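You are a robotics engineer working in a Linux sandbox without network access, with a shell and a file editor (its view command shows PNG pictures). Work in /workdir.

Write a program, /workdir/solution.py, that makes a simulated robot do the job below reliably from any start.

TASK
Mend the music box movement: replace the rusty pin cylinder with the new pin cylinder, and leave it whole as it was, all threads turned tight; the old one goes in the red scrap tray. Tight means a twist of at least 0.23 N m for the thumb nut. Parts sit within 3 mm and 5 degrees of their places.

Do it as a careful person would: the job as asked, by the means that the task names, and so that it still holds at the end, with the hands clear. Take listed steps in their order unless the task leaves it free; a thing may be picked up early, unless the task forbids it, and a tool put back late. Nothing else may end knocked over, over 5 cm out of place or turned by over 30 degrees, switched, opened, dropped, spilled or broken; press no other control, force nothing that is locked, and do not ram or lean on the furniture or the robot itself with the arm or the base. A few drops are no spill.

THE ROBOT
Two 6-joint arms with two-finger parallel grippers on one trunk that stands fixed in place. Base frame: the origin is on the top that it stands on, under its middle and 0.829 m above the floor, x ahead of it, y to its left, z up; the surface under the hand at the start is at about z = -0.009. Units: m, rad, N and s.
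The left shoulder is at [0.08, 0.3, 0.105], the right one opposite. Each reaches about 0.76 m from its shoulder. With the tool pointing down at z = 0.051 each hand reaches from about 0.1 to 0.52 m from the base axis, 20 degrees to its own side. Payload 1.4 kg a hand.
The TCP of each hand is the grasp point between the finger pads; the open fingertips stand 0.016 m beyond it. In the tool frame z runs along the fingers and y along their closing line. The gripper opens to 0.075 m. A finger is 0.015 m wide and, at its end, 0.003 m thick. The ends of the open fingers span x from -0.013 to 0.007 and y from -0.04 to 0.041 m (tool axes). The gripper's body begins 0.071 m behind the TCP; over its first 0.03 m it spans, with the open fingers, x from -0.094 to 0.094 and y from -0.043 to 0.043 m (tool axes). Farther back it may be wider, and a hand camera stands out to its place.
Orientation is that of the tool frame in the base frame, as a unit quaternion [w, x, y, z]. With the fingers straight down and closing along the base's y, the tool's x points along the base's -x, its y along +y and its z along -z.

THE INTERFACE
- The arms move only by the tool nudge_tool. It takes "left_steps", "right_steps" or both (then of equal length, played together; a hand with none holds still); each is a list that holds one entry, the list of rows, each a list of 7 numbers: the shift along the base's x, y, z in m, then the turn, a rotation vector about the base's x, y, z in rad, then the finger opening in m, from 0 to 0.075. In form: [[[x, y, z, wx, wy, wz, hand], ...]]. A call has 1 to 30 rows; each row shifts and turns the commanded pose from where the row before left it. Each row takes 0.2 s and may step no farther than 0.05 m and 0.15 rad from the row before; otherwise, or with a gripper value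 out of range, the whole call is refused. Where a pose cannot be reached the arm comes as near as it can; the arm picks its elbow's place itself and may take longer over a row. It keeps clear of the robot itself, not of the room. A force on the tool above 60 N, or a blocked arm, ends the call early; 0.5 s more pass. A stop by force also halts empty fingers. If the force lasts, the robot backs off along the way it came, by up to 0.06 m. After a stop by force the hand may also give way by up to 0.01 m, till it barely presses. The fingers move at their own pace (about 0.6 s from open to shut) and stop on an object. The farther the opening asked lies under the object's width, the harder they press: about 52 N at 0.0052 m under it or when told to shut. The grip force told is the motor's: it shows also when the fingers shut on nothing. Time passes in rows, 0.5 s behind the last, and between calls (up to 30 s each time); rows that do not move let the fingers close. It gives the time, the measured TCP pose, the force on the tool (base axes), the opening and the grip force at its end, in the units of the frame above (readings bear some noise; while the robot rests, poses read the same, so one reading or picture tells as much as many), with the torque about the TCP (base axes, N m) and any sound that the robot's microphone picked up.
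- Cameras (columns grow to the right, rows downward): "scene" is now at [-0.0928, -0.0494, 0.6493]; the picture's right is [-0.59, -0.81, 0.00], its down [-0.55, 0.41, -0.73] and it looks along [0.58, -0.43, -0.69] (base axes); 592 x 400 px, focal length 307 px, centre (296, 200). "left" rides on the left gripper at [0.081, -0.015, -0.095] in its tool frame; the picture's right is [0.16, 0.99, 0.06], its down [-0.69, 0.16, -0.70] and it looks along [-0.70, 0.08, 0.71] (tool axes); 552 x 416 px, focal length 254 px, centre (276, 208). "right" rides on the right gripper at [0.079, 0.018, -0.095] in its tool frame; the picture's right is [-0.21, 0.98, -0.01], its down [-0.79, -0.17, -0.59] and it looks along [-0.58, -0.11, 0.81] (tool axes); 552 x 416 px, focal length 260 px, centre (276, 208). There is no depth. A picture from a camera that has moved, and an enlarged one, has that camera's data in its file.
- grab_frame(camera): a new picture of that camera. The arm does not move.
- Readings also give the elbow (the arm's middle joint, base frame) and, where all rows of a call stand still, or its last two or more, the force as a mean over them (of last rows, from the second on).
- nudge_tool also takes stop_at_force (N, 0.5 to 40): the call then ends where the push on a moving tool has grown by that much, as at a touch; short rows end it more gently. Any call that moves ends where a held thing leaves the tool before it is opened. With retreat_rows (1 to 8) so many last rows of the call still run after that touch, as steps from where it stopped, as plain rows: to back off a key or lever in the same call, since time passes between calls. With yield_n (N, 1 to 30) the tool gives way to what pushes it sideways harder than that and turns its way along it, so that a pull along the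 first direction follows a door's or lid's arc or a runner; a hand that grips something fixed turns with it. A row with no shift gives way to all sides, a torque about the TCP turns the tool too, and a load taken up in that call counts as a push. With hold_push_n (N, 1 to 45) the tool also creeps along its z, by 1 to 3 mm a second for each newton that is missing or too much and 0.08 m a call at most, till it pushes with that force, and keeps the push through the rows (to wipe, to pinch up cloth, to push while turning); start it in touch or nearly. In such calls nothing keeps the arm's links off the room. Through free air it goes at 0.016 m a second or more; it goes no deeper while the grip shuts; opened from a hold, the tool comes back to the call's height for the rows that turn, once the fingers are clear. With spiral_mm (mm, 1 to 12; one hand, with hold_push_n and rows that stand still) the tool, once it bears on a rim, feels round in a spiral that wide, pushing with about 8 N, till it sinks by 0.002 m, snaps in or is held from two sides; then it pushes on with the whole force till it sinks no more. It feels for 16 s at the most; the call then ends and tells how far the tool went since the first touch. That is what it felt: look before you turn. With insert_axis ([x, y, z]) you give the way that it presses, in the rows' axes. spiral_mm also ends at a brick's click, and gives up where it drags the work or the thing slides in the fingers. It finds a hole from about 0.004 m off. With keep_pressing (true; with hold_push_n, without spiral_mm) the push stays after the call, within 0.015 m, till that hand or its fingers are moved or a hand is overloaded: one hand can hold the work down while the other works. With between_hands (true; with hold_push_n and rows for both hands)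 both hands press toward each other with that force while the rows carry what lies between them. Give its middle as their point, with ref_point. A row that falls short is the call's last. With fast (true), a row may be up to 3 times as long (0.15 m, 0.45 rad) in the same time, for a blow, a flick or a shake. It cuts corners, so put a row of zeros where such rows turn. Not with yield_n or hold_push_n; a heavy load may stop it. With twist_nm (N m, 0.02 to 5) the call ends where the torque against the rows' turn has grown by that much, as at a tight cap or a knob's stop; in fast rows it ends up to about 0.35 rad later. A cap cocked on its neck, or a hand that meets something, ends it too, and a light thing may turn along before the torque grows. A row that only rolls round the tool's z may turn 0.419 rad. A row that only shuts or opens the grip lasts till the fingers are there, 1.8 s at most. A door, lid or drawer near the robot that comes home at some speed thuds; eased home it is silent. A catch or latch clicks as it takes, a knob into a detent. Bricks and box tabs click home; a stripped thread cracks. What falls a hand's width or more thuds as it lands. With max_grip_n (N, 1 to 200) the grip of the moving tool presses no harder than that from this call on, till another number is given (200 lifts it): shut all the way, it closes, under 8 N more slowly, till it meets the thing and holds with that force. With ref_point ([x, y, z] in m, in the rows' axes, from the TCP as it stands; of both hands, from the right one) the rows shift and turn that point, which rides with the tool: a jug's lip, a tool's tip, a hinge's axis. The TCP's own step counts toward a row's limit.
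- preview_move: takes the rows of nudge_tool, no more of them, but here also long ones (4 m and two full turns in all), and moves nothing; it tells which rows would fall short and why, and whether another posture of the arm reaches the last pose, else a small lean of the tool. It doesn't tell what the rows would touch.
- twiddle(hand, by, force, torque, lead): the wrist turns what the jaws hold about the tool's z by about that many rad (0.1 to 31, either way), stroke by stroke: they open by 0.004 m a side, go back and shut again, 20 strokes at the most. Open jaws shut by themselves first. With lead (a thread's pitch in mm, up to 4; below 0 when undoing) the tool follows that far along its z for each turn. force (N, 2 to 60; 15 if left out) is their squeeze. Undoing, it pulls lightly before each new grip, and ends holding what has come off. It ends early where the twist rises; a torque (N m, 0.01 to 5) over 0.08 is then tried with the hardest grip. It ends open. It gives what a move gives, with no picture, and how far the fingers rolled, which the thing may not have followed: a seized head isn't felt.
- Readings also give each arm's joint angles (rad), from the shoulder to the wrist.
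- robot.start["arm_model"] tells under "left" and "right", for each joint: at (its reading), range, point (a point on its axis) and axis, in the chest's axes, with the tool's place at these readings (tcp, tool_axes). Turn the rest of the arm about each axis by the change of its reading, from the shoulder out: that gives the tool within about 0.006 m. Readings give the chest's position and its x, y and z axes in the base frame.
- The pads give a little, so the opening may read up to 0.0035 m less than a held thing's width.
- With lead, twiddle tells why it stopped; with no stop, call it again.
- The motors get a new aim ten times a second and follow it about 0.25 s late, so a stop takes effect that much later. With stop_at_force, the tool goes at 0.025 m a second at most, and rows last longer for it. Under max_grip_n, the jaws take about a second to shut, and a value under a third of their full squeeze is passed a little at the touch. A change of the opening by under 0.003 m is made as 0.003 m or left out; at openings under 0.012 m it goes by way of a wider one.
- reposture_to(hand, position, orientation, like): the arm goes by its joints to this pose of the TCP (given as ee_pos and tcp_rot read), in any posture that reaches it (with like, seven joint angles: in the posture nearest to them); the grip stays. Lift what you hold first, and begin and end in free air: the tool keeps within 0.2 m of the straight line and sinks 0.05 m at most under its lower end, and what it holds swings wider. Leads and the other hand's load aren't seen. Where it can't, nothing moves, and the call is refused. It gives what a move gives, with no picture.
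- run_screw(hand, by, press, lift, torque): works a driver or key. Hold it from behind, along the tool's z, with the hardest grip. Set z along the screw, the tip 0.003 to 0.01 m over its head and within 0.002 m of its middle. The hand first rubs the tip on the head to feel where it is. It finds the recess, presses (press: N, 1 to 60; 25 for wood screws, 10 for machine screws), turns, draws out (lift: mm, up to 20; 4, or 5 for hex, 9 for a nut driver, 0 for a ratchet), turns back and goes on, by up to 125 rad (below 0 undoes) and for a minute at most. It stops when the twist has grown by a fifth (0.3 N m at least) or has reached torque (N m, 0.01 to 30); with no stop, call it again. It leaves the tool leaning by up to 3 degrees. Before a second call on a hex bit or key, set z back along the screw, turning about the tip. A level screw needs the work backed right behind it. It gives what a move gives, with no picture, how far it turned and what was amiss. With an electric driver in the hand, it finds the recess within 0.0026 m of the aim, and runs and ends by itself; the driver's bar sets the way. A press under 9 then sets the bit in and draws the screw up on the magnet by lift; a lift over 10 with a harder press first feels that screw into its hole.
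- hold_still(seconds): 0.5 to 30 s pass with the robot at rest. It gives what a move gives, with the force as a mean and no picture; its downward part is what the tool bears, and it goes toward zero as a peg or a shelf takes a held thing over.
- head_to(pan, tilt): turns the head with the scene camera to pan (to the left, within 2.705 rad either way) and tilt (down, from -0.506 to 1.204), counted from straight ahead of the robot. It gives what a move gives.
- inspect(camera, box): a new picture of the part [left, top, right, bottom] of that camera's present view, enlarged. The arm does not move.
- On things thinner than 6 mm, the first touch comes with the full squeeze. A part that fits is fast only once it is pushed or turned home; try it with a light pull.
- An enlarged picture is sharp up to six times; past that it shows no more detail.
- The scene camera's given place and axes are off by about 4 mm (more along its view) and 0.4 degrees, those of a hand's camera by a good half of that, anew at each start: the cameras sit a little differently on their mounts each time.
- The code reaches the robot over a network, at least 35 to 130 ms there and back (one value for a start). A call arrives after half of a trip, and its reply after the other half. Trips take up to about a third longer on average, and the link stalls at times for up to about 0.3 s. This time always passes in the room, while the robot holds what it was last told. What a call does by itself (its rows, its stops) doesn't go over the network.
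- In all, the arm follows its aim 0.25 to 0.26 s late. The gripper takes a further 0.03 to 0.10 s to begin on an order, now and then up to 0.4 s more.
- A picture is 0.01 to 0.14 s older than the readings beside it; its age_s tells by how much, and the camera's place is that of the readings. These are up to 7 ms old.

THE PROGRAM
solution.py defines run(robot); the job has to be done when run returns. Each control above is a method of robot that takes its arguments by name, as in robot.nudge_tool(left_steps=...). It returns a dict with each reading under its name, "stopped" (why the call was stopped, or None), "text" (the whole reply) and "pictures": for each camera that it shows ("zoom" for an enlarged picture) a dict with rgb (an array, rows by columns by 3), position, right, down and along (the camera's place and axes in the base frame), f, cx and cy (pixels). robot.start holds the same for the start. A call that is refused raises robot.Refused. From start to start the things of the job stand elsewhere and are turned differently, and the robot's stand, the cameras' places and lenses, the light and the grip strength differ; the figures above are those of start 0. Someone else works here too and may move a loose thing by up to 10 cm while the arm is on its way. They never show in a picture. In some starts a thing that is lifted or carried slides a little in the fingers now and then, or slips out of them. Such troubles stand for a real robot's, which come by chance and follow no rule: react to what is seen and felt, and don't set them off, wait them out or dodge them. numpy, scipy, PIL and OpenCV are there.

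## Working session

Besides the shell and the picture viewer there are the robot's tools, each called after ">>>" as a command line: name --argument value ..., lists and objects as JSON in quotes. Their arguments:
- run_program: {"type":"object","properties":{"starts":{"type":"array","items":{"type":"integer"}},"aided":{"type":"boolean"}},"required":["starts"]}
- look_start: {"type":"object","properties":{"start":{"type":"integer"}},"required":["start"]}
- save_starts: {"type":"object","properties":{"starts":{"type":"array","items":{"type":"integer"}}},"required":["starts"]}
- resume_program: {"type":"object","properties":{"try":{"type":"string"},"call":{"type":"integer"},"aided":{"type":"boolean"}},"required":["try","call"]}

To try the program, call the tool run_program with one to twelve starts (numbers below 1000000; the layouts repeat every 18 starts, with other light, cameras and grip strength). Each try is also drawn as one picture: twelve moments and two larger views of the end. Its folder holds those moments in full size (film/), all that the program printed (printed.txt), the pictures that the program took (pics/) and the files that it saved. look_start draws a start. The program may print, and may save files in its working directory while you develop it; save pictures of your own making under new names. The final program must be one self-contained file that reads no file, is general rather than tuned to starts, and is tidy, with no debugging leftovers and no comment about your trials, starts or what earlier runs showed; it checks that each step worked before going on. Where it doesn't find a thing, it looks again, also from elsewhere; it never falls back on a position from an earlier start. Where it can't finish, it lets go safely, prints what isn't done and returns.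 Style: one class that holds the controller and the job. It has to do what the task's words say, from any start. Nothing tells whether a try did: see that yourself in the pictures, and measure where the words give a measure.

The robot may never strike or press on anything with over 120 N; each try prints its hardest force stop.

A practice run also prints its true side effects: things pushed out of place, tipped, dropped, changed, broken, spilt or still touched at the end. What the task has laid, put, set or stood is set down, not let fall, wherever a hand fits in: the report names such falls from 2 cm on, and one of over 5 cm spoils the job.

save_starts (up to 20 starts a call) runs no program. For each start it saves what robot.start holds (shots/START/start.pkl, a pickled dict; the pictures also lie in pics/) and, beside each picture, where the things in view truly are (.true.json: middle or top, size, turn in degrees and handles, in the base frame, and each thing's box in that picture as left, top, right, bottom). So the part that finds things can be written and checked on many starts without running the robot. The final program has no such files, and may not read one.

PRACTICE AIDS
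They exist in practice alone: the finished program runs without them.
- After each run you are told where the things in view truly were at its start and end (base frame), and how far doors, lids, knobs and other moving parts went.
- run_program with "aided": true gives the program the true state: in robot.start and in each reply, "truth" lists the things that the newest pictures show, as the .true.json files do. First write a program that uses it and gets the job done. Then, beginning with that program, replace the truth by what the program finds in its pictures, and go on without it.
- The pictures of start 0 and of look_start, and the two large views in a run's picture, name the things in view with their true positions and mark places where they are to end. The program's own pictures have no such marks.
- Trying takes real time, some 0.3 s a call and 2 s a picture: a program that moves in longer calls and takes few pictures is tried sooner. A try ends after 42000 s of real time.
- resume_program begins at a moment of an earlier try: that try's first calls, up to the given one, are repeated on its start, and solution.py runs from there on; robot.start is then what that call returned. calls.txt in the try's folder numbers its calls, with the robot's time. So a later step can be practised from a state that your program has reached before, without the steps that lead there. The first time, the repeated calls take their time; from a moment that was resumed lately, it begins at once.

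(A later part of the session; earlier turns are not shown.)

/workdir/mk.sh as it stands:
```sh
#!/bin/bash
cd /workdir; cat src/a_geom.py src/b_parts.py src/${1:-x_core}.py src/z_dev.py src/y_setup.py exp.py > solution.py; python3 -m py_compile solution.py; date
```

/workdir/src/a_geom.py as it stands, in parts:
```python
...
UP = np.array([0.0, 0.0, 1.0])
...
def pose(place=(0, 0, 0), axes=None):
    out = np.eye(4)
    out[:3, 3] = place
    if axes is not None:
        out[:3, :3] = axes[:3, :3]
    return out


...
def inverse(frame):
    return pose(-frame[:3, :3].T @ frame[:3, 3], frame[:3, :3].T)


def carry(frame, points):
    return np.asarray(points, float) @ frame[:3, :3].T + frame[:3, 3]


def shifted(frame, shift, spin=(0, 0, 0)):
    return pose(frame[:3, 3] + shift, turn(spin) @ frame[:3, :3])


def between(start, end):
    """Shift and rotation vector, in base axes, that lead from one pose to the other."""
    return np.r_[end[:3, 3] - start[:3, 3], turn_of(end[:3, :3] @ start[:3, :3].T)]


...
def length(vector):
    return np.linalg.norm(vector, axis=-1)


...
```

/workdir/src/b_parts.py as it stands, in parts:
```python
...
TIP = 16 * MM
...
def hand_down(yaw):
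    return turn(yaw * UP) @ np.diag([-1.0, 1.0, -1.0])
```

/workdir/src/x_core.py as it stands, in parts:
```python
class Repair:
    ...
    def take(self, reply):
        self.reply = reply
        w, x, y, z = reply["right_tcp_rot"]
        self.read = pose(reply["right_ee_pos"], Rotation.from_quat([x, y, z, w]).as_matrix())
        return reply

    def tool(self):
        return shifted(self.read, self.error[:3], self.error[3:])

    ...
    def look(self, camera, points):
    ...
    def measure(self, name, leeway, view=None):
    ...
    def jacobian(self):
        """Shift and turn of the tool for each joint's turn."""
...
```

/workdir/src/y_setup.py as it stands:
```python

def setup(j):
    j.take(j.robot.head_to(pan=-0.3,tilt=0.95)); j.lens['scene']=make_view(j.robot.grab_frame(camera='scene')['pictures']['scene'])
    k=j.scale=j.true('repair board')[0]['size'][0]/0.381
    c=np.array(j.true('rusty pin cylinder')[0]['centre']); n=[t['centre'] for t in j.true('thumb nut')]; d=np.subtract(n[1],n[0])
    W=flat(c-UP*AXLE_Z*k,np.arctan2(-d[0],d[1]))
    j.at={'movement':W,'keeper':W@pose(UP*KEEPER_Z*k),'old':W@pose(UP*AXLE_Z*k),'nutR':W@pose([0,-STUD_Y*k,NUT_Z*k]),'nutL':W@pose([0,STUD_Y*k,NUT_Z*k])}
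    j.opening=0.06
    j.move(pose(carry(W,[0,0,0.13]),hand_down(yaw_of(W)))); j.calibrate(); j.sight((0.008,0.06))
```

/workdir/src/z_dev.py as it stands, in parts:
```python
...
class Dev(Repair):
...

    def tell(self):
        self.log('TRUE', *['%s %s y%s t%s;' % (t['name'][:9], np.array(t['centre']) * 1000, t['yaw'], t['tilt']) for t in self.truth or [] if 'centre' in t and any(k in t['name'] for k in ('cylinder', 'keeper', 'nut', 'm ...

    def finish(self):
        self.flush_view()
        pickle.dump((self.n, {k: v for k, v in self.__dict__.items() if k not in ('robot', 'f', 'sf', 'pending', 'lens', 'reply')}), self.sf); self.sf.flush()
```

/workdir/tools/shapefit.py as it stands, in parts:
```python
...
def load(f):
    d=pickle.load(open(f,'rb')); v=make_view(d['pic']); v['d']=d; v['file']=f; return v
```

```bash
cd /workdir && nproc && cat > exp.py <<'EOF'
def run(robot):
    j=Dev(robot); j.opening=0.036
    cmd=[j.read.copy()]; f=open('t.txt','w'); rec=[]
    B=np.array([5,11,14,10,11,9])*1e-3*np.array([1,1,-1,1,1,1])
    def rep(tag):
        e=between(cmd[0],j.read); J=np.delete(j.jacobian(),2,1); dq=np.linalg.solve(J,e)
        rec.append((tag,e,J,dq,j.reply['right_ft_force'],j.reply['right_moment'],j.reply['right_joint angles'])); pickle.dump(rec,open('rec.pkl','wb'))
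        print(tag.ljust(6),np.round(e[:3]*1000,1),np.round(np.degrees(e[3:]),1),'dq',np.round(dq*1000).astype(int),file=f,flush=True)
    def rows(tag,R):
        j.take(j.robot.nudge_tool(right_steps=[[[*map(float,r),j.opening] for r in R]]))
        for r in R: cmd[0]=shifted(cmd[0],r[:3],r[3:])
        rep(tag)
    def dither(tag,a0,a1,n,stay,d=np.zeros(6)):
        v=np.delete(j.jacobian(),2,1)@B
        amp=np.r_[0,np.linspace(a0,a1,n)*(-1)**np.arange(n),0]
        R=[]
        for s in np.diff(amp): R+=[v*s]+[np.zeros(6)]*stay
        R[0]=R[0]+d
        rows(tag,R)
    rows('start',[between(j.read,pose([0.36,-0.22,0.11],hand_down(0)))/6]*6)
    print(np.delete(j.jacobian(),2,1)[:3]*B*1000,file=f)
    rng=np.random.default_rng(0); home=cmd[0].copy()
    for tag,p in (('A',(2.4,0.8,12,0)),('B',(1.6,0.6,8,1)),('C',(1.8,0.8,20,0))):
        for i in range(4):
            g=shifted(home,rng.uniform(-.012,.012,3),rng.uniform(-.04,.04,3))
            rows('go',[between(cmd[0],g)/2]*2)
            dither(tag,*p)
        for i in range(3):
            dither(tag+'s',*p,d=np.r_[rng.uniform(-.001,.001,3),0,0,0])
EOF
./mk.sh
```

```text
2
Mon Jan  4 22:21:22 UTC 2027
```

>>> run_program --starts '[4]' --aided true

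```text
start 4: the program ran to its end; ended at 99 s after 34 calls; force stops 0; side effects: none; picture: runs/011_start4/film.png
truly, at the start (base frame, m): new pin cylinder middle [0.395, -0.307, 0.025], turned -82.0 degrees; bearing keeper middle [0.369, -0.109, 0.059], turned -82.0 degrees; thumb nut middle [0.351, -0.048, 0.061], turned 93.0 degrees; thumb nut middle [0.369, -0.172, 0.059], turned -82.0 degrees; rusty pin cylinder middle [0.36, -0.11, 0.045], turned -82.0 degrees; red scrap tray top [0.301, -0.317, 0.006], turned -82.0 degrees; roller heater lid middle [0.471, 0.294, 0.096], turned to -0.0 degrees (shut 0.0, open 95.0); roller heater middle [0.472, 0.294, 0.03], turned -82.0 degrees; roller heater switch middle [0.413, 0.21, 0.023], turned to -0.0 degrees (shut 0.0, open 50.0); red scrap tray middle [0.301, -0.317, 0.01], turned -82.0 degrees; hot roller middle [0.294, 0.375, 0.025], turned 98.0 degrees; repair board middle [0.331, -0.196, 0.012], turned -82.0 degrees; hair dryer middle [0.282, 0.282, 0.03], turned -82.0 degrees; hair dryer cord middle [0.498, 0.446, 0.05]; curling wand cord middle [0.582, -0.358, 0.044]; cleaner start button middle [0.354, 0.474, 0.02], slid to -0.0 (shut 0.0, open 0.003)
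truly, at the end (base frame, m): new pin cylinder middle [0.395, -0.307, 0.025], turned -82.0 degrees; bearing keeper middle [0.369, -0.109, 0.059], turned -82.0 degrees; thumb nut middle [0.351, -0.048, 0.061], turned 93.0 degrees; thumb nut middle [0.369, -0.172, 0.059], turned -82.0 degrees; rusty pin cylinder middle [0.36, -0.11, 0.045], turned -82.0 degrees; red scrap tray top [0.301, -0.317, 0.006], turned -82.0 degrees; roller heater lid middle [0.471, 0.294, 0.096], turned to -0.0 degrees (shut 0.0, open 95.0); repair board middle [0.331, -0.196, 0.012], turned -82.0 degrees; roller heater middle [0.472, 0.294, 0.03], turned -82.0 degrees; roller heater switch middle [0.413, 0.21, 0.023], turned to -0.0 degrees (shut 0.0, open 50.0); music box movement middle [0.355, -0.111, 0.033], turned -82.0 degrees; red scrap tray middle [0.301, -0.317, 0.01], turned -82.0 degrees; hot roller middle [0.294, 0.375, 0.025], turned 98.0 degrees; hair dryer middle [0.282, 0.282, 0.03], turned -82.0 degrees; hair dryer cord middle [0.498, 0.446, 0.05]; nail lamp button middle [0.562, -0.188, 0.104], slid to -0.0 (shut 0.0, open 0.003)
truly, parts that move: roller heater lid turns from 0 (shut) to 95 (open) degrees: -0 at the start, -0 to -0 on the way, -0 at the end; roller heater switch turns from 0 (shut) to 50 (open) degrees: -0 at the start, -0 to -0 on the way, -0 at the end; cleaner start button slides from 0 (shut) to 3 (open) mm: -0 at the start, -0 to -0 on the way, -0 at the end; nail lamp button slides from 0 (shut) to 3 (open) mm: -0 at the start, -0 to -0 on the way, -0 at the end
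```

```bash
cd /workdir; tr -s ' ' < $(ls -d runs/011*)/t.txt
```

```text
start [-0.2 -0.9 -1.2] [0.3 0.7 0.3] dq [ -6 9 -5 6 -8 -12]
[[-0.4 0.04 3.37 -2.34 0.4 -0. ]
 [ 1.5 0.01 0.76 -0.53 -1.78 0.4 ]
 [ 0. -3.19 2.9 0.45 -0.12 0. ]]
go [-2.2 0.2 2.2] [ 0.4 0.2 -0.3] dq [-2 -7 2 7 -7 3]
A [-1.1 -0.2 -0.6] [0. 0.3 0. ] dq [ 0 0 3 1 -2 -1]
go [-2.1 -0.8 -4.7] [-0.9 1. 0.7] dq [ 6 12 6 2 12 -6]
A [-0.8 -0.3 -0.8] [-0. 0. 0.1] dq [ 0 -2 6 -3 1 -2]
go [-2.9 2. -0.3] [ 0.7 -0.3 -0.1] dq [ 2 -17 23 -14 -11 3]
A [-0.7 -0.2 -0.9] [-0.1 0.3 0.2] dq [ 1 2 2 1 1 -2]
go [ 1.7 -0.9 -1.1] [0.2 0.5 0.2] dq [ -6 13 -11 6 -6 -10]
A [ 0.1 -0. -1.3] [-0.1 0.3 0.1] dq [ 0 5 -1 0 1 -2]
As [-0.4 -0.8 -1.4] [-0.2 0.2 0.1] dq [ 0 3 3 0 3 -2]
As [-0.7 -0.7 -0.8] [-0.1 0.3 0.1] dq [-1 1 2 1 1 -3]
As [-1.6 -0.3 -1.3] [0. 0.4 0. ] dq [ 0 0 6 0 -2 -1]
go [-1.7 -0.6 -0.6] [-0.4 -0.3 -0.2] dq [ 3 -11 16 -9 8 6]
B [-0.3 -0.2 -0.9] [ 0.2 0.2 -0. ] dq [-2 1 3 -2 -4 -1]
go [ 0.7 -0.6 -1. ] [0. 0.5 0.2] dq [-3 11 -8 6 -3 -6]
B [-0.3 -0.5 -0.6] [-0.1 0.2 0.2] dq [-1 2 1 1 1 -3]
go [-2.8 1.5 -0.6] [ 0.6 -0.3 -0.3] dq [ 1 -16 23 -14 -10 5]
B [-0.8 0.3 -1.5] [ 0.1 0.3 -0.1] dq [ 0 2 4 -1 -2 1]
go [ 1.3 -2.4 -1.2] [-0.4 0.5 0.1] dq [-5 12 -9 7 4 -7]
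B [-1.1 -0.6 -2.1] [-0. 0.2 -0.1] dq [-1 0 10 -5 0 1]
Bs [-1.5 -0.1 -1.8] [-0.3 0.2 0.1] dq [ 3 0 8 -3 4 1]
Bs [-0.7 0.3 -0.3] [ 0.1 0.1 -0.1] dq [ 0 -1 3 0 -2 2]
Bs [-0.6 -0.6 -1. ] [-0.2 0.2 -0. ] dq [0 2 2 0 2 0]
go [-2.2 -1.6 0.4] [ 0.3 -0.1 -0.7] dq [ -7 -14 16 -6 -5 6]
C [-0.6 -1.3 -0.9] [-0. 0.1 -0.1] dq [-3 -2 6 -3 0 -1]
go [-1.7 -1.5 0.3] [-0.5 -0.3 -0.3] dq [ 1 -11 13 -5 9 6]
C [-0.9 -0.4 -0.8] [-0.1 0.1 0.3] dq [ 1 -1 5 -1 1 -4]
go [-2.3 0.7 1.1] [-0.1 -0.4 -0. ] dq [ 5 -14 13 -5 3 5]
C [-0.5 0.2 0.3] [0.1 0.1 0.2] dq [ 0 0 0 2 -3 -3]
go [ 0.8 -3.4 -1.3] [-0.6 0.3 -0. ] dq [-6 7 -3 4 9 -6]
C [-1.5 -0.3 -1. ] [-0.2 0.2 0.2] dq [ 1 -2 7 -2 2 -2]
Cs [-0.3 -0.1 0.7] [ 0.1 -0.1 0.1] dq [ 0 -3 0 1 -1 -2]
Cs [-0.5 -0.4 -0.8] [-0. 0.2 0.1] dq [-1 0 3 -1 0 -2]
Cs [ 0.6 -0.2 0.5] [ 0.1 -0.1 -0. ] dq [-1 1 -3 1 -1 -1]
```

```bash
cd /workdir && python3 -c "
import pickle,numpy as np
np.set_printoptions(precision=3,suppress=True,linewidth=200)
r=pickle.load(open('runs/011_start4/rec.pkl','rb'))
dq=np.array([x[3] for x in r]); tau=np.array([x[2].T@np.r_[x[4],x[5]] for x in r])
for i in range(6):
    p=np.polyfit(dq[:,i],tau[:,i],1); print(i,p,np.std(tau[:,i]-np.polyval(p,dq[:,i])))
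"
```

```text
0 [31.818  0.087] 0.11350079445990495
1 [-32.136   0.128] 0.32699719739075134
2 [103.959  -0.244] 0.6926842515373074
3 [-82.864   0.01 ] 0.564419930239043
4 [ 6.222 -0.022] 0.0703630116543245
5 [2.699 0.008] 0.03421005344272561
```

```bash
cd /workdir && cat >> src/x_core.py <<'EOF'

    def play(self, rows, **options):
        """rows: (delta6, opening)"""
        r = self.take(self.robot.nudge_tool(right_steps=[[[*map(float, d), float(o)] for d, o in rows]], **options))
        for d, o in rows:
            self.aim = shifted(self.aim, d[:3], d[3:])
        self.opening = rows[-1][1]
        if r["stopped"]:
            self.aim = self.read
        return r

    def path(self, goal, pace=0.03):
        delta = between(self.aim, shifted(goal, -self.error[:3], -self.error[3:]))
        count = int(min(28, max(1, np.ceil(length(delta[:3]) / pace), np.ceil(length(delta[3:]) / 0.3))))
        return [(delta / count, self.opening)] * count

    def shake(self):
        swing = self.jacobian() @ (np.array([5, 11, 0, -14, 10, 11, 9]) * 1e-3)
        return [(swing * s, self.opening) for s in np.diff(np.r_[0, np.linspace(2.2, 0.8, 10) * (-1) ** np.arange(10), 0])]

    def go(self, goal, pace=0.03):
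        return self.play(self.path(goal, pace), fast=True)

    def settle(self, goal, tolerance=0.0006, tries=4):
        for i in range(tries):
            rows = self.path(goal) if i == 0 else [(0.7 * miss, self.opening)]
            self.play(rows + self.shake(), fast=True)
            miss = between(self.tool(), goal)
            if length(miss[:2]) < tolerance and abs(miss[2]) < 2 * tolerance:
                break
EOF
sed -i 's/        self.arm = robot.start\[.arm_model.\]\[.right.\]/&\n        self.aim = self.read/' src/x_core.py
cat > exp.py <<'EOF'
Z=np.zeros(6)
def nutlook(j,name):
    v=j.look('right',carry(j.at[name],np.array([[a,b,0] for a in (-.03,.03) for b in (-.03,.03)])))
    j.measure(name,[0.002,0.002,0.001,1e-3,1e-3,1e-3],v); j.tell()
def run(robot):
    j=Dev(robot); setup(j); j.aim=j.read; j.tell()
    name='nutR'; p=j.at[name][:3,3]; mid=np.arctan2(p[1]+0.3,p[0]-0.08); H=1.75
    j.opening=0.038
    g=lambda yaw,h=0: pose(j.at[name][:3,3]+UP*(TIP-0.008+h),hand_down(yaw))
    j.go(g(mid-H,0.02)); nutlook(j,name)
    j.settle(g(mid-H),0.001); nutlook(j,name)
    for i in range(6):
        ax=-j.aim[:3,2]; roll=np.r_[0,0,0,ax*2*H/9]; dn=np.r_[0,0,-0.005,0,0,0]
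        j.play([(Z,0),(dn,0)]+[(roll,0)]*9+[(-dn,0),(Z,0.038)],max_grip_n=40)
        if i<3: nutlook(j,name)
        j.play([(-roll,0.038)]*9); nutlook(j,name)
    j.finish()
EOF
./mk.sh
```

```text
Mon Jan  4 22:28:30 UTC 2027
```

>>> run_program --starts '[4]' --aided true

```text
start 4: the program ran to its end; ended at 49 s after 30 calls; force stops 0; side effects: the hand isn't clear of music keeper; music nut1 was turned back after it was tightened; picture: runs/012_start4/film.png
truly, at the start (base frame, m): new pin cylinder middle [0.395, -0.307, 0.025], turned -82.0 degrees; bearing keeper middle [0.369, -0.109, 0.059], turned -82.0 degrees; thumb nut middle [0.351, -0.048, 0.061], turned 93.0 degrees; thumb nut middle [0.369, -0.172, 0.059], turned -82.0 degrees; rusty pin cylinder middle [0.36, -0.11, 0.045], turned -82.0 degrees; red scrap tray top [0.301, -0.317, 0.006], turned -82.0 degrees; roller heater lid middle [0.471, 0.294, 0.096], turned to -0.0 degrees (shut 0.0, open 95.0); roller heater middle [0.472, 0.294, 0.03], turned -82.0 degrees; roller heater switch middle [0.413, 0.21, 0.023], turned to -0.0 degrees (shut 0.0, open 50.0); red scrap tray middle [0.301, -0.317, 0.01], turned -82.0 degrees; hot roller middle [0.294, 0.375, 0.025], turned 98.0 degrees; repair board middle [0.331, -0.196, 0.012], turned -82.0 degrees; hair dryer middle [0.282, 0.282, 0.03], turned -82.0 degrees; hair dryer cord middle [0.498, 0.446, 0.05]; curling wand cord middle [0.582, -0.358, 0.044]; cleaner start button middle [0.354, 0.474, 0.02], slid to -0.0 (shut 0.0, open 0.003)
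truly, at the end (base frame, m): new pin cylinder middle [0.395, -0.307, 0.025], turned -82.0 degrees; bearing keeper middle [0.37, -0.111, 0.058], turned -82.0 degrees; thumb nut middle [0.351, -0.049, 0.061], turned 93.0 degrees; thumb nut middle [0.369, -0.173, 0.062], turned 30.0 degrees; rusty pin cylinder middle [0.36, -0.111, 0.045], turned -82.0 degrees; red scrap tray top [0.301, -0.317, 0.006], turned -82.0 degrees; roller heater lid middle [0.471, 0.294, 0.096], turned to -0.0 degrees (shut 0.0, open 95.0); music box movement middle [0.355, -0.112, 0.033], turned -82.0 degrees; repair board middle [0.331, -0.196, 0.012], turned -82.0 degrees; roller heater middle [0.472, 0.294, 0.03], turned -82.0 degrees; roller heater switch middle [0.413, 0.21, 0.023], turned to -0.0 degrees (shut 0.0, open 50.0); hot roller middle [0.294, 0.375, 0.025], turned 98.0 degrees; red scrap tray middle [0.301, -0.317, 0.01], turned -82.0 degrees; hair dryer middle [0.282, 0.282, 0.03], turned -82.0 degrees; nail lamp middle [0.534, -0.136, 0.047], turned -82.0 degrees; hair dryer cord middle [0.498, 0.446, 0.05]
truly, parts that move: roller heater lid turns from 0 (shut) to 95 (open) degrees: -0 at the start, -0 to -0 on the way, -0 at the end; roller heater switch turns from 0 (shut) to 50 (open) degrees: -0 at the start, -0 to -0 on the way, -0 at the end; cleaner start button slides from 0 (shut) to 3 (open) mm: -0 at the start, -0 to -0 on the way, -0 at the end; wax heat dial turns from 0 (shut) to 140 (open) degrees: 0 at the start, 0 to 0 on the way, 0 at the end
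```

```bash
cd /workdir; ./lg 012 | sed 's/new pin c[^;]*;//; s/rusty pin[^;]*;//; s/bearing k[^;]*;//' | grep -v ' look '
```

```text
 #1 head_to pan=-0.3 tilt=0.95 -> t1.2(2) [396.6 -295.1 123.8] [0.5 1 0] F [-0.3 -0.1 1.2] Mz 0.01 op 75.0 0.1 
 #3 r=[-36.6 185.1 9] [-0.4 -1.1 8.3] n10 op60.0 -> t3.9(3) [358.6 -110.5 133.3] [0.6 0 8.3] F [-3.9 -3.4 -2.2] Mz 0.05 op 60.1 0.0 
calib [2.85 -1.38 -2.84] 0.7659726740413118
sight [0.78 -3.49 0.04] [-0.5 1.69 -2.03] 0.75
TRUE   thumb nut [351 -48 61] y93.0 t0; thumb nut [369 -172 59] y-82.0 t0;  music box [355 -111 33] y-82.0 t0;
 #6 fast=True r=[9.7 -58.6 -39.5] [1.2 -0.5 -82.7] n5 op38.0 -> t5.9(2) [368.5 -166.7 91] [0.7 -0.6 -73.7] F [5.2 2.6 0.7] Mz 0.03 op 38.0 0.0 
measure nutR [0.15 -2.8 0.05] [0 0 0] 0.82 in hand [-4.94 -0.83 24.61]
TRUE   thumb nut [351 -48 61] y93.0 t0; thumb nut [369 -172 59] y-82.0 t0;  music box [355 -111 33] y-82.0 t0;
 #8 fast=True r=[0.2 -2.8 -20] [0 0 0] n12 op38.0 -> t9.1(4) [368.9 -171.2 72.2] [0.5 -1 -74.2] F [-2.9 -0.9 -0.9] Mz 0.01 op 38.0 0.1 
measure nutR [-0.4 0.07 -0.13] [0 0 0] 0.84 in hand [-0.17 -0.75 6.43]
TRUE   thumb nut [351 -48 61] y93.0 t0; thumb nut [369 -172 59] y-82.0 t0;  music box [355 -111 33] y-82.0 t0;
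 #10 max_grip_n=40 r=[0 0 0] [-5.9 -1.8 200.4] n13 op38.0 -> t13.3(13) [369.7 -168.6 73.9] [1.2 -2 126] F [3.3 1.9 1.7] Mz -0.01 op 37.7 0.0 
measure nutR [1.91 5.44 2.34] [0 0 0] 0.72 in hand [-2.34 -1.29 6.26]
TRUE   thumb nut [351 -49 61] y93.0 t0; thumb nut [369 -172 60] y118.0 t0;  music box [355 -111 33] y-82.0 t0;
 #12 r=[0 0 0] [5.9 1.8 -200.4] n9 op38.0 -> t15.9(3) [369.8 -170.8 71] [0.2 -0.7 -73.7] F [6.4 1.4 1.4] Mz 0.06 op 37.7 0.0 
measure nutR [-1.86 -4.77 -1] [0.01 0 0] 0.8 in hand [0.21 -1.15 3.8]
TRUE   thumb nut [351 -49 61] y93.0 t0; thumb nut [369 -172 60] y118.0 t0;  music box [355 -111 33] y-82.0 t0;
 #14 max_grip_n=40 r=[0 0 0] [-5.9 -1.8 200.4] n13 op38.0 -> t20.1(9) [370.2 -166.9 72.3] [1.4 -1.8 125.9] F [2.3 1.6 0.5] Mz 0.01 op 38.1 0.1 
measure nutR [1.73 4.04 1.79] [0 0 0] 0.71 in hand [-0.54 0.12 3.74]
TRUE   thumb nut [351 -49 61] y93.0 t0; thumb nut [369 -173 60] y-44.0 t0;  music box [355 -111 33] y-82.0 t0;
 #16 r=[0 0 0] [5.9 1.8 -200.4] n9 op38.0 -> t22.6(3) [369.6 -170.5 71.8] [0.1 -0.6 -73.4] F [3.7 2.0 -1.2] Mz 0.06 op 38.1 0.1 
measure nutR [-1 -4.33 -1.24] [0.01 0 0] 0.79 in hand [-0.26 -0.96 3.87]
TRUE   thumb nut [351 -49 61] y93.0 t0; thumb nut [369 -173 60] y-44.0 t0;  music box [355 -111 33] y-82.0 t0;
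 #18 max_grip_n=40 r=[0 0 0] [-5.9 -1.8 200.4] n13 op38.0 -> t26.8(8) [369.9 -168 72.8] [1.5 -1.9 126.1] F [2.5 2.2 1.2] Mz 0.0 op 37.7 0.1 
measure nutR [1.38 4.54 1.92] [0 0 0] 0.75 in hand [-1.21 -0.8 3.37]
TRUE   thumb nut [351 -49 61] y93.0 t0; thumb nut [369 -173 61] y155.0 t0;  music box [355 -111 33] y-82.0 t0;
 #20 r=[0 0 0] [5.9 1.8 -200.4] n9 op38.0 -> t29.3(3) [369 -171.6 71.5] [0 -0.7 -73.5] F [4.5 2.0 1.4] Mz 0.06 op 37.7 0.1 
measure nutR [-1.32 -4.65 -1.26] [0.01 0 0] 0.81 in hand [0.31 -0.23 3.09]
TRUE   thumb nut [351 -49 61] y93.0 t0; thumb nut [369 -173 61] y155.0 t0;  music box [355 -111 33] y-82.0 t0;
 #22 max_grip_n=40 r=[0 0 0] [-5.9 -1.8 200.4] n13 op38.0 -> t33.5(9) [369.5 -168.2 72.7] [1.4 -1.8 126.1] F [2.3 1.2 0.3] Mz -0.04 op 38.4 0.0 
 #23 r=[0 0 0] [5.9 1.8 -200.4] n9 op38.0 -> t36.0(3) [369.1 -171.2 71.1] [0 -0.7 -73.7] F [5.9 2.2 1.4] Mz 0.04 op 38.4 0.0 
measure nutR [0.01 -0.18 -0.25] [0 0 0] 0.81 in hand [0.44 -0.42 2.86]
TRUE   thumb nut [351 -49 61] y93.0 t0; thumb nut [369 -173 61] y-8.0 t0;  music box [355 -111 33] y-82.0 t0;
 #25 max_grip_n=40 r=[0 0 0] [-5.9 -1.8 200.4] n13 op38.0 -> t40.3(9) [371.5 -167.5 73.8] [1.3 -2.2 125.9] F [2.7 2.3 2.1] Mz -0.02 op 38.4 0.1 
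 #26 r=[0 0 0] [5.9 1.8 -200.4] n9 op38.0 -> t42.7(2) [369.5 -171.6 70.7] [0.2 -0.7 -73.6] F [6.1 2.6 0.8] Mz 0.04 op 38.4 0.0 
measure nutR [-0.17 -0.42 0.52] [0 0 0] 0.79 in hand [-0.01 -0.63 1.73]
TRUE   thumb nut [351 -49 61] y93.0 t0; thumb nut [369 -173 62] y-168.0 t0;  music box [355 -112 33] y-82.0 t0;
 #28 max_grip_n=40 r=[0 0 0] [-5.9 -1.8 200.4] n13 op38.0 -> t47.0(8) [371.7 -167.9 73.8] [1.3 -2.2 126] F [3.3 3.1 0.3] Mz -0.02 op 37.7 0.0 
 #29 r=[0 0 0] [5.9 1.8 -200.4] n9 op38.0 -> t49.4(2) [369.7 -170.7 71.3] [0.2 -0.7 -73.6] F [4.1 1.5 1.8] Mz 0.07 op 37.7 0.1 
measure nutR [0.43 -0.12 0.34] [0 0 0] 0.8 in hand [-1.08 -1.08 2.05]
TRUE   thumb nut [351 -49 61] y93.0 t0; thumb nut [369 -173 62] y30.0 t0;  music box [355 -112 33] y-82.0 t0;
```

```bash
cd /workdir && sed -i "s/    def tell(self):/    def tell(self, keys=('cylinder', 'keeper', 'nut', 'movement')):/; s/for k in ('cylinder', 'keeper', 'nut', 'movement'))\])/for k in keys)])/" src/z_dev.py && cat > exp.py <<'EOF'
Z=np.zeros(6)
def nutlook(j,name):
    v=j.look('right',carry(j.at[name],np.array([[a,b,0] for a in (-.03,.03) for b in (-.03,.03)])))
    j.measure(name,[0.002,0.002,0.001,1e-3,1e-3,1e-3],v); j.tell(['nut'])
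def run(robot):
    j=Dev(robot,('012_start4',30))
    name='nutR'; H=1.75
    j.play([(np.r_[0,0,0.004,0,0,0],0.038)])
    for i in range(9):
        ax=-j.aim[:3,2]; roll=np.r_[0,0,0,ax*2*H/9]; dn=np.r_[0,0,-0.005,0,0,0]
        j.play([(Z,0),(dn,0)]+[(roll,0)]*9+[(-dn*1.1,0),(Z,0.038)]+[(-roll,0.038)]*9,max_grip_n=40)
        nutlook(j,name)
    j.finish()
EOF
./mk.sh
```

```text
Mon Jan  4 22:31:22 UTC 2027
```

>>> resume_program --try "012_start4" --call 30 --aided true

```text
start 4: the program ran to its end; ended at 107 s after 20 calls; force stops 0; side effects: the hand isn't clear of music nut1; picture: runs/013_start4/film.png
truly, at the start (base frame, m): new pin cylinder middle [0.395, -0.307, 0.025], turned -82.0 degrees; bearing keeper middle [0.369, -0.109, 0.059], turned -82.0 degrees; thumb nut middle [0.351, -0.048, 0.061], turned 93.0 degrees; thumb nut middle [0.369, -0.172, 0.059], turned -82.0 degrees; rusty pin cylinder middle [0.36, -0.11, 0.045], turned -82.0 degrees; red scrap tray top [0.301, -0.317, 0.006], turned -82.0 degrees; roller heater lid middle [0.471, 0.294, 0.096], turned to -0.0 degrees (shut 0.0, open 95.0); roller heater middle [0.472, 0.294, 0.03], turned -82.0 degrees; roller heater switch middle [0.413, 0.21, 0.023], turned to -0.0 degrees (shut 0.0, open 50.0); red scrap tray middle [0.301, -0.317, 0.01], turned -82.0 degrees; hot roller middle [0.294, 0.375, 0.025], turned 98.0 degrees; repair board middle [0.331, -0.196, 0.012], turned -82.0 degrees; hair dryer middle [0.282, 0.282, 0.03], turned -82.0 degrees; hair dryer cord middle [0.498, 0.446, 0.05]; curling wand cord middle [0.582, -0.358, 0.044]; cleaner start button middle [0.354, 0.474, 0.02], slid to -0.0 (shut 0.0, open 0.003)
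truly, at the end (base frame, m): new pin cylinder middle [0.395, -0.307, 0.025], turned -82.0 degrees; bearing keeper middle [0.369, -0.111, 0.058], turned -82.0 degrees; thumb nut middle [0.351, -0.05, 0.061], turned 93.0 degrees; thumb nut middle [0.37, -0.174, 0.065], turned 14.0 degrees; rusty pin cylinder middle [0.36, -0.111, 0.045], turned -82.0 degrees; red scrap tray top [0.301, -0.317, 0.006], turned -82.0 degrees; roller heater lid middle [0.471, 0.294, 0.096], turned to -0.0 degrees (shut 0.0, open 95.0); music box movement middle [0.355, -0.112, 0.033], turned -82.0 degrees; repair board middle [0.331, -0.196, 0.012], turned -82.0 degrees; roller heater middle [0.472, 0.294, 0.03], turned -82.0 degrees; roller heater switch middle [0.413, 0.21, 0.023], turned to -0.0 degrees (shut 0.0, open 50.0); hot roller middle [0.294, 0.375, 0.025], turned 98.0 degrees; red scrap tray middle [0.301, -0.317, 0.01], turned -82.0 degrees; hair dryer middle [0.282, 0.282, 0.03], turned -82.0 degrees; nail lamp middle [0.534, -0.136, 0.047], turned -82.0 degrees; hair dryer cord middle [0.498, 0.446, 0.05]
truly, parts that move: roller heater lid turns from 0 (shut) to 95 (open) degrees: -0 at the start, -0 to -0 on the way, -0 at the end; roller heater switch turns from 0 (shut) to 50 (open) degrees: -0 at the start, -0 to -0 on the way, -0 at the end; cleaner start button slides from 0 (shut) to 3 (open) mm: -0 at the start, -0 to -0 on the way, -0 at the end; wax heat dial turns from 0 (shut) to 140 (open) degrees: 0 at the start, 0 to 0 on the way, 0 at the end
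```

```bash
cd /workdir; ./lg 013 | grep -v ' look ' | sed 's/max_grip.*op38.0 ->//'
```

```text
 #31 hold_still seconds=0.5 -> t50.5(1) [369.7 -170.7 71.3] [0.1 -0.6 -73.7] F [3.4 1.9 0.6] Mz 0.06 op 37.7 0.1 
 #32 r=[0 0 4] [0 0 0] n1 op38.0 -> t51.3(1) [369.8 -171.3 73.6] [0.2 -0.9 -73.9] F [0.5 1.0 0.2] Mz 0.05 op 37.7 0.2 
 #33  t57.7(10) [369.9 -170.7 76.6] [0.2 -0.5 -73.6] F [0.4 0.2 0.2] Mz 0.05 op 38.1 0.1 
measure nutR [-0.38 -0.24 0.61] [0 0 0] 0.85 in hand [-1.13 -1.3 6.92]
TRUE thumb nut [351 -49 61] y93.0 t0; thumb nut [369 -173 63] y-133.0 t0;
 #35  t63.8(10) [369.5 -171.1 77] [-0.1 -0.5 -73.6] F [4.9 1.8 1.1] Mz 0.05 op 37.7 0.1 
measure nutR [0.41 0.06 0.51] [0 0 0] 0.82 in hand [-0.94 -0.46 6.88]
TRUE thumb nut [351 -49 61] y93.0 t0; thumb nut [369 -173 64] y67.0 t0;
 #37  t70.0(10) [369.3 -171.3 77.2] [0.2 -0.5 -73.6] F [5.3 1.1 1.3] Mz 0.07 op 37.6 0.0 
measure nutR [-0.19 -0.11 0.67] [0 0 0] 0.81 in hand [-1.04 -0.35 6.37]
TRUE thumb nut [351 -49 61] y93.0 t0; thumb nut [369 -173 64] y-95.0 t0;
 #39  t76.3(10) [368.8 -171.2 77.3] [0.1 -0.6 -73.6] F [5.6 1.8 1.5] Mz 0.05 op 38.2 0.0 
measure nutR [0.01 -0.18 0.54] [0 0 0] 0.79 in hand [-1.22 0.29 5.72]
TRUE thumb nut [351 -49 61] y93.0 t0; thumb nut [369 -173 65] y105.0 t0;
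 #41  t82.2(10) [368.6 -171.6 78] [-0.1 -0.7 -73.5] F [4.5 1.8 1.9] Mz 0.01 op 37.7 0.1 
measure nutR [0.35 0.11 0.16] [0 0 0] 0.83 in hand [-0.86 0.24 6.49]
TRUE thumb nut [351 -49 61] y93.0 t0; thumb nut [370 -173 65] y-56.0 t0;
 #43  t88.6(10) [369.4 -170.9 77.8] [-0.2 -0.6 -73.3] F [4.2 1.1 1.9] Mz 0.0 op 38.5 0.0 
measure nutR [0.05 -0.21 0.06] [0 0 0] 0.82 in hand [-1.61 -0.43 6.32]
TRUE thumb nut [351 -49 61] y93.0 t0; thumb nut [370 -174 65] y142.0 t0;
 #45  t94.5(9) [369.4 -171.1 79.7] [0.2 -0.5 -73.5] F [2.2 1.0 0.7] Mz 0.06 op 37.6 0.0 
measure nutR [-0.28 -0.45 -0.11] [0 0 0] 0.83 in hand [-1.42 -0.64 7.86]
TRUE thumb nut [351 -49 61] y93.0 t0; thumb nut [369 -174 65] y-21.0 t0;
 #47  t100.4(9) [369.5 -171.2 78.6] [-0.1 -0.7 -73.4] F [4.4 2.3 0.9] Mz 0.03 op 37.8 0.0 
measure nutR [0.31 0.55 0.03] [0 0 0] 0.81 in hand [-1.4 -0.31 7.06]
TRUE thumb nut [351 -49 61] y93.0 t0; thumb nut [370 -173 65] y179.0 t0;
 #49  t106.6(12) [370.3 -170.9 80.2] [-0.1 -0.8 -73.5] F [4.7 1.6 1.4] Mz 0.05 op 38.2 0.1 
measure nutR [0 -0.49 -0.01] [0 0 0] 0.81 in hand [-1.44 -1.43 8.62]
TRUE thumb nut [351 -50 61] y93.0 t0; thumb nut [370 -174 65] y14.0 t0;
```

```bash
cd /workdir && tail -3 runs/013_start4/calls.txt | cut -c1-150; cat tools/show.py; python3 tools/show.py 013_start4 2 1 34r 50r
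```

```text
48 100.5 s inspect
49 106.6 s nudge_tool
50 106.6 s inspect
import sys; sys.path.insert(0,'/workdir/tools')
from shapefit import *
def lv(f):
    d=pickle.load(open(f,'rb')); v=d['view']; v['tones']=cv2.GaussianBlur(v['rgb'].astype(np.float32),(0,0),0.7)@TONES; v['d']=d; v['file']=f; return v
if __name__=='__main__':
    run=glob.glob('/workdir/runs/'+sys.argv[1]+('' if 'start' in sys.argv[1] else '*'))[0]; cols=int(sys.argv[2]); sc=float(sys.argv[3]); ims=[]
    for a in sys.argv[4:]:
        raw=a.endswith('r'); v=lv('%s/v%03d.pkl'%(run,int(a.rstrip('r'))))
        im=draw(v,[] if raw else v['d']['bodies'],sc); cv2.putText(im,a,(4,16),0,.6,(0,255,255),2); ims.append(im)
    sheet(ims,cols,'/workdir/pics/a.png')
```

View /workdir/pics/a.png

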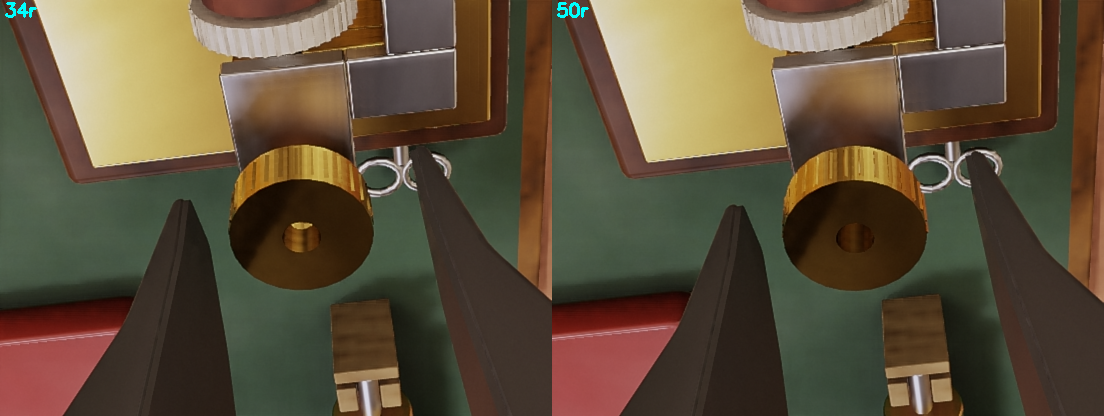

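```bash
cd /workdir && cat > exp.py <<'EOF'
Z=np.zeros(6)
def around(p,r): return p+np.array([[a,b,0] for a in (-r,r) for b in (-r,r)])
def nutlook(j,name):
    v=j.look('right',around(j.at[name][:3,3],.03))
    j.measure(name,[0.002,0.002,0.001,1e-3,1e-3,1e-3],v); j.tell(['nut'])
def run(robot):
    j=Dev(robot,('013_start4',50))
    name='nutR'; H=1.75; p=j.at[name][:3,3].copy()
    up=lambda h: np.r_[0,0,h,0,0,0]
    ax=-j.aim[:3,2]; roll=np.r_[0,0,0,ax*2*H/9]
    j.play([(Z,0),(up(-.005),0)]+[(roll,0)]*9+[(up(.005),0)],max_grip_n=40); nutlook(j,name)
    held=inverse(j.tool())@j.at[name]; seat=j.tool()
    j.play([(up(.005),0)]*3); j.at[name]=j.tool()@held; nutlook(j,name)
    j.play([(up(.01),0)]*2); j.at[name]=j.tool()@held; j.look('right',around(p-UP*.012,.008))
    j.settle(shifted(seat,UP*.008)); j.at[name]=j.tool()@held; nutlook(j,name)
    for i in range(4): j.play([(up(-.003),0)]); j.tell(['nut'])
    j.at[name]=j.tool()@held; nutlook(j,name)
    for i in range(12):
        r=j.play([(Z,0),(up(-.005 if i else 0),0)]+[(-roll,0)]*9,twist_nm=0.15)
        if r['stopped']: break
        j.play([(up(.0045),0),(Z,0.038)]+[(roll,0.038)]*9)
        if i<3 or i>7: nutlook(j,name)
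    nutlook(j,name)
    j.finish()
EOF
./mk.sh
```

```text
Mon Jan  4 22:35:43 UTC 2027
```

>>> resume_program --try "013_start4" --call 50 --aided true

```text
start 4: the program ran to its end; ended at 198 s after 42 calls; force stops 0; side effects: music nut1 is still touched; picture: runs/014_start4/film.png
truly, at the start (base frame, m): new pin cylinder middle [0.395, -0.307, 0.025], turned -82.0 degrees; bearing keeper middle [0.369, -0.109, 0.059], turned -82.0 degrees; thumb nut middle [0.351, -0.048, 0.061], turned 93.0 degrees; thumb nut middle [0.369, -0.172, 0.059], turned -82.0 degrees; rusty pin cylinder middle [0.36, -0.11, 0.045], turned -82.0 degrees; red scrap tray top [0.301, -0.317, 0.006], turned -82.0 degrees; roller heater lid middle [0.471, 0.294, 0.096], turned to -0.0 degrees (shut 0.0, open 95.0); roller heater middle [0.472, 0.294, 0.03], turned -82.0 degrees; roller heater switch middle [0.413, 0.21, 0.023], turned to -0.0 degrees (shut 0.0, open 50.0); red scrap tray middle [0.301, -0.317, 0.01], turned -82.0 degrees; hot roller middle [0.294, 0.375, 0.025], turned 98.0 degrees; repair board middle [0.331, -0.196, 0.012], turned -82.0 degrees; hair dryer middle [0.282, 0.282, 0.03], turned -82.0 degrees; hair dryer cord middle [0.498, 0.446, 0.05]; curling wand cord middle [0.582, -0.358, 0.044]; cleaner start button middle [0.354, 0.474, 0.02], slid to -0.0 (shut 0.0, open 0.003)
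truly, at the end (base frame, m): new pin cylinder middle [0.398, -0.3, 0.025], turned -81.0 degrees; bearing keeper middle [0.374, -0.112, 0.058], turned -82.0 degrees; thumb nut middle [0.355, -0.051, 0.061], turned 93.0 degrees; thumb nut middle [0.373, -0.175, 0.059], turned -52.0 degrees; rusty pin cylinder middle [0.364, -0.113, 0.045], turned -82.0 degrees; red scrap tray top [0.303, -0.311, 0.006], turned -81.0 degrees; roller heater lid middle [0.471, 0.294, 0.096], turned to -0.0 degrees (shut 0.0, open 95.0); repair board middle [0.333, -0.19, 0.012], turned -81.0 degrees; music box movement middle [0.359, -0.114, 0.033], turned -82.0 degrees; roller heater middle [0.472, 0.294, 0.03], turned -82.0 degrees; roller heater switch middle [0.413, 0.21, 0.023], turned to -0.0 degrees (shut 0.0, open 50.0); hot roller middle [0.294, 0.375, 0.025], turned 98.0 degrees; red scrap tray middle [0.303, -0.311, 0.01], turned -81.0 degrees; hair dryer middle [0.282, 0.282, 0.03], turned -82.0 degrees; nail lamp button middle [0.562, -0.188, 0.104], slid to -0.0 (shut 0.0, open 0.003); nail lamp middle [0.534, -0.136, 0.047], turned -82.0 degrees
truly, parts that move: roller heater lid turns from 0 (shut) to 95 (open) degrees: -0 at the start, -0 to -0 on the way, -0 at the end; roller heater switch turns from 0 (shut) to 50 (open) degrees: -0 at the start, -0 to -0 on the way, -0 at the end; cleaner start button slides from 0 (shut) to 3 (open) mm: -0 at the start, -0 to -0 on the way, -0 at the end; nail lamp button slides from 0 (shut) to 3 (open) mm: -0 at the start, -0 to -0 on the way, -0 at the end
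```

```bash
cd /workdir; ./lg 014 | sed 's/thumb nut[^;]*;//'
```

```text
 #51 hold_still seconds=0.5 -> t107.7(1) [369.7 -171.8 78.9] [-0.3 -0.6 -73.7] F [3.7 1.4 1.4] Mz 0.02 op 38.2 0.2 
 #52 max_grip_n=40 r=[0 0 0] [-5.9 -1.8 200.4] n12 op0.0 -> t111.3(10) [370.5 -168.6 81.8] [1.3 -2.3 125.9] F [3.2 2.6 1.9] Mz -0.07 op 22.9 35.9 
 #53 look right
measure nutR [1.09 4.92 1.98] [0 0 0] 0.72 in hand [-0.45 -0.17 8.43]
TRUE  thumb nut [369 -174 65] y-144.0 t1;
 #54 r=[0 0 15] [0 0 0] n3 op0.0 -> t112.6(4) [367.6 -170.5 89.8] [0.8 -1.4 126.1] F [1.1 2.1 -1.1] Mz 0.01 op 22.9 35.4 
 #55 look right
measure nutR [0.06 0.11 0.13] [0 0 0] 0.78 in hand [-0.43 -0.17 8.37]
TRUE  thumb nut [366 -176 73] y-144.0 t2;
 #56 r=[0 0 20] [0 0 0] n2 op0.0 -> t113.8(2) [366.6 -171.2 109.8] [0.7 -1.1 126.1] F [-1.2 -0.9 -2.2] Mz 0.02 op 22.9 35.3 
 #57 look right
 #58 fast=True r=[2.1 3 -27.6] [0.9 -0.7 -0.3] n12 op0.0 -> t116.8(5) [370.5 -168.3 87.7] [1.8 -2.6 125.9] F [0.9 1.4 0.4] Mz 0.02 op 22.9 35.7 
 #59 fast=True r=[0 0 1.4] [-0.2 0.1 0] n12 op0.0 -> t119.8(5) [370.3 -168 88.6] [1.4 -2.5 126] F [0.4 0.1 -0.5] Mz 0.01 op 22.9 35.5 
 #60 look right
measure nutR [0.15 -0.06 0.37] [0 0 0] 0.77 in hand [-0.39 -0.15 8.32]
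TRUE  thumb nut [369 -174 72] y-144.0 t1;
 #61 r=[0 0 -3] [0 0 0] n1 op0.0 -> t120.7(2) [371.3 -167.2 88.4] [1.7 -2.8 126] F [1.2 0.0 0.3] Mz -0.01 op 22.9 35.0 
TRUE  thumb nut [371 -174 72] y-144.0 t1;
 #62 r=[0 0 -3] [0 0 0] n1 op0.0 -> t121.5(2) [371.1 -167.8 86.3] [1.7 -2.7 126] F [1.5 1.0 1.6] Mz -0.03 op 22.9 35.1 
TRUE  thumb nut [370 -174 70] y-144.0 t1;
 #63 r=[0 0 -3] [0 0 0] n1 op0.0 -> t122.3(2) [371 -167.8 84] [1.7 -2.7 126] F [0.1 -0.1 1.6] Mz 0.03 op 22.9 35.4 
TRUE  thumb nut [370 -174 68] y-144.0 t1;
 #64 r=[0 0 -3] [0 0 0] n1 op0.0 -> t123.1(2) [370.5 -167.6 81.4] [1.7 -2.7 126] F [0.0 0.5 3.3] Mz -0.01 op 22.9 35.6 
TRUE  thumb nut [370 -174 65] y-144.0 t0;
 #65 look right
measure nutR [-0.06 0.28 0.14] [0 0 0] 0.72 in hand [-0.36 -0.18 8.23]
TRUE  thumb nut [370 -174 65] y-144.0 t0;
 #66 twist_nm=0.15 r=[0 0 0] [5.9 1.8 -200.4] n11 op0.0 -> t126.4(10) [372.5 -170.4 79.4] [-0.7 -0.2 -73.5] F [0.3 -1.9 1.0] Mz 0.04 op 22.9 35.1 
 #67 r=[0 0 4.5] [-5.9 -1.8 200.4] n11 op38.0 -> t129.4(4) [372.5 -170.5 81.9] [0.7 -2.7 125.1] F [4.0 1.6 -0.2] Mz -0.01 op 38.0 0.0 
 #68 look right
measure nutR [3.27 0.7 -0.12] [0 0 0] 0.71 in hand [-3.17 -3.31 8.76]
TRUE  thumb nut [373 -174 64] y16.0 t0;
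 #69 twist_nm=0.15 r=[0 0 -5] [5.9 1.8 -200.4] n11 op0.0 -> t133.7(12) [371.8 -169.3 78.6] [-0.3 0 -73.6] F [0.6 -1.1 2.6] Mz 0.09 op 22.4 35.4 
 #70 r=[0 0 4.5] [-5.9 -1.8 200.4] n11 op38.0 -> t136.7(5) [373.2 -169.9 81.2] [0.8 -2.6 124.8] F [4.4 1.9 0.5] Mz -0.01 op 38.4 0.0 
 #71 look right
measure nutR [-0.29 -0.49 -0.33] [0 0 0] 0.74 in hand [-2.85 -1.89 8.55]
TRUE  thumb nut [373 -174 64] y176.0 t0;
 #72 twist_nm=0.15 r=[0 0 -5] [5.9 1.8 -200.4] n11 op0.0 -> t141.2(12) [373.1 -169.8 78.7] [-0.2 -0.4 -73.8] F [3.3 0.0 3.2] Mz 0.08 op 22.6 35.2 
 #73 r=[0 0 4.5] [-5.9 -1.8 200.4] n11 op38.0 -> t144.2(4) [372.7 -170.8 81.1] [1 -2.6 124.9] F [3.7 2.3 1.3] Mz -0.06 op 37.6 0.1 
 #74 look right
measure nutR [1.22 0.18 -0.44] [0 0 0] 0.72 in hand [-2.47 -3.53 9.18]
TRUE  thumb nut [374 -174 63] y-25.0 t0;
 #75 twist_nm=0.15 r=[0 0 -5] [5.9 1.8 -200.4] n11 op0.0 -> t148.7(13) [374 -169.2 78.8] [-0.6 -0.7 -73.9] F [6.2 1.5 3.6] Mz 0.06 op 22.9 35.5 
 #76 r=[0 0 4.5] [-5.9 -1.8 200.4] n11 op38.0 -> t151.7(4) [372.5 -169.6 80.3] [0.9 -2.4 125] F [1.8 0.7 0.3] Mz -0.02 op 38.0 0.0 
 #77 twist_nm=0.15 r=[0 0 -5] [5.9 1.8 -200.4] n11 op0.0 -> t155.9(12) [370.8 -172 77.6] [-0.6 -0.2 -73.9] F [4.0 -0.4 2.4] Mz 0.05 op 22.5 35.6 
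 #78 r=[0 0 4.5] [-5.9 -1.8 200.4] n11 op38.0 -> t158.9(4) [373.4 -169.7 80.1] [0.7 -2.7 124.9] F [2.7 1.8 -0.4] Mz -0.05 op 38.5 0.1 
 #79 twist_nm=0.15 r=[0 0 -5] [5.9 1.8 -200.4] n11 op0.0 -> t162.7(10) [374.4 -170.4 77.4] [-0.5 -0.6 -74.1] F [6.6 1.2 2.8] Mz 0.05 op 22.7 36.2 
 #80 r=[0 0 4.5] [-5.9 -1.8 200.4] n11 op38.0 -> t165.7(4) [373.1 -169.8 79.6] [1 -2.6 125.1] F [1.2 -0.2 -0.1] Mz -0.06 op 37.7 0.1 
 #81 twist_nm=0.15 r=[0 0 -5] [5.9 1.8 -200.4] n11 op0.0 -> t169.9(10) [372.2 -171.3 76.9] [-0.6 -0.1 -73.6] F [1.8 -0.3 2.6] Mz 0.07 op 22.7 36.1 
 #82 r=[0 0 4.5] [-5.9 -1.8 200.4] n11 op38.0 -> t172.9(4) [372.3 -170.3 79.1] [0.9 -2.5 124.9] F [4.6 2.8 1.1] Mz -0.07 op 37.8 0.1 
 #83 twist_nm=0.15 r=[0 0 -5] [5.9 1.8 -200.4] n11 op0.0 -> t176.9(12) [371 -170.3 76.3] [-0.7 0.2 -73.7] F [4.8 0.5 3.0] Mz 0.07 op 22.2 34.9 
 #84 r=[0 0 4.5] [-5.9 -1.8 200.4] n11 op38.0 -> t180.0(5) [372.4 -169.5 77.7] [1 -2.7 125.4] F [0.2 0.7 0.0] Mz -0.08 op 38.2 0.0 
 #85 twist_nm=0.15 r=[0 0 -5] [5.9 1.8 -200.4] n11 op0.0 -> t184.2(12) [373 -169.5 75.1] [-0.1 -0.2 -73.7] F [2.6 -0.1 2.5] Mz 0.09 op 22.7 35.5 
 #86 r=[0 0 4.5] [-5.9 -1.8 200.4] n11 op38.0 -> t187.3(4) [372.3 -169.8 76.4] [0.8 -2.7 125.2] F [4.5 3.4 0.8] Mz -0.08 op 37.8 0.0 
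 #87 look right
measure nutR [0.33 -0.83 -1.33] [0 0 0] 0.65 in hand [-1.2 -3.64 5.66]
TRUE  thumb nut [374 -173 60] y-141.0 t0;
 #88 twist_nm=0.15 r=[0 0 -5] [5.9 1.8 -200.4] n11 op0.0 -> t191.2(10) [373.5 -169.4 73.8] [0 -0.4 -73.7] F [3.3 -0.2 1.9] Mz 0.08 op 22.7 35.5 
 #89 r=[0 0 4.5] [-5.9 -1.8 200.4] n11 op38.0 -> t194.2(4) [372.2 -169.9 77.3] [0.8 -2.7 124.9] F [5.5 2.9 1.6] Mz -0.03 op 37.8 0.0 
 #90 look right
measure nutR [0.76 -0.03 -1.32] [0 0 0] 0.69 in hand [-0.6 -4.25 7.59]
TRUE  thumb nut [375 -174 60] y19.0 t0;
 #91 twist_nm=0.15 r=[0 0 -5] [5.9 1.8 -200.4] n11 op0.0 -> t197.4(8) [373.1 -171 75] [-0.5 -3.7 54.9] F [1.2 0.8 0.6] Mz -0.12 op 22.2 35.0 stopped in row 6 (right hand): the torque grew by the amount asked; the commanded pose is now the measured one ['stopped in row 6 (right hand): the torque grew by the amount asked; the commanded pose is now the measured one']
 #92 look right
measure nutR [-2.2 -3.9 -1.29] [0 0 0] 0.54 in hand [-0.26 0.02 6.71]
TRUE  thumb nut [373 -175 59] y-52.0 t0;
```

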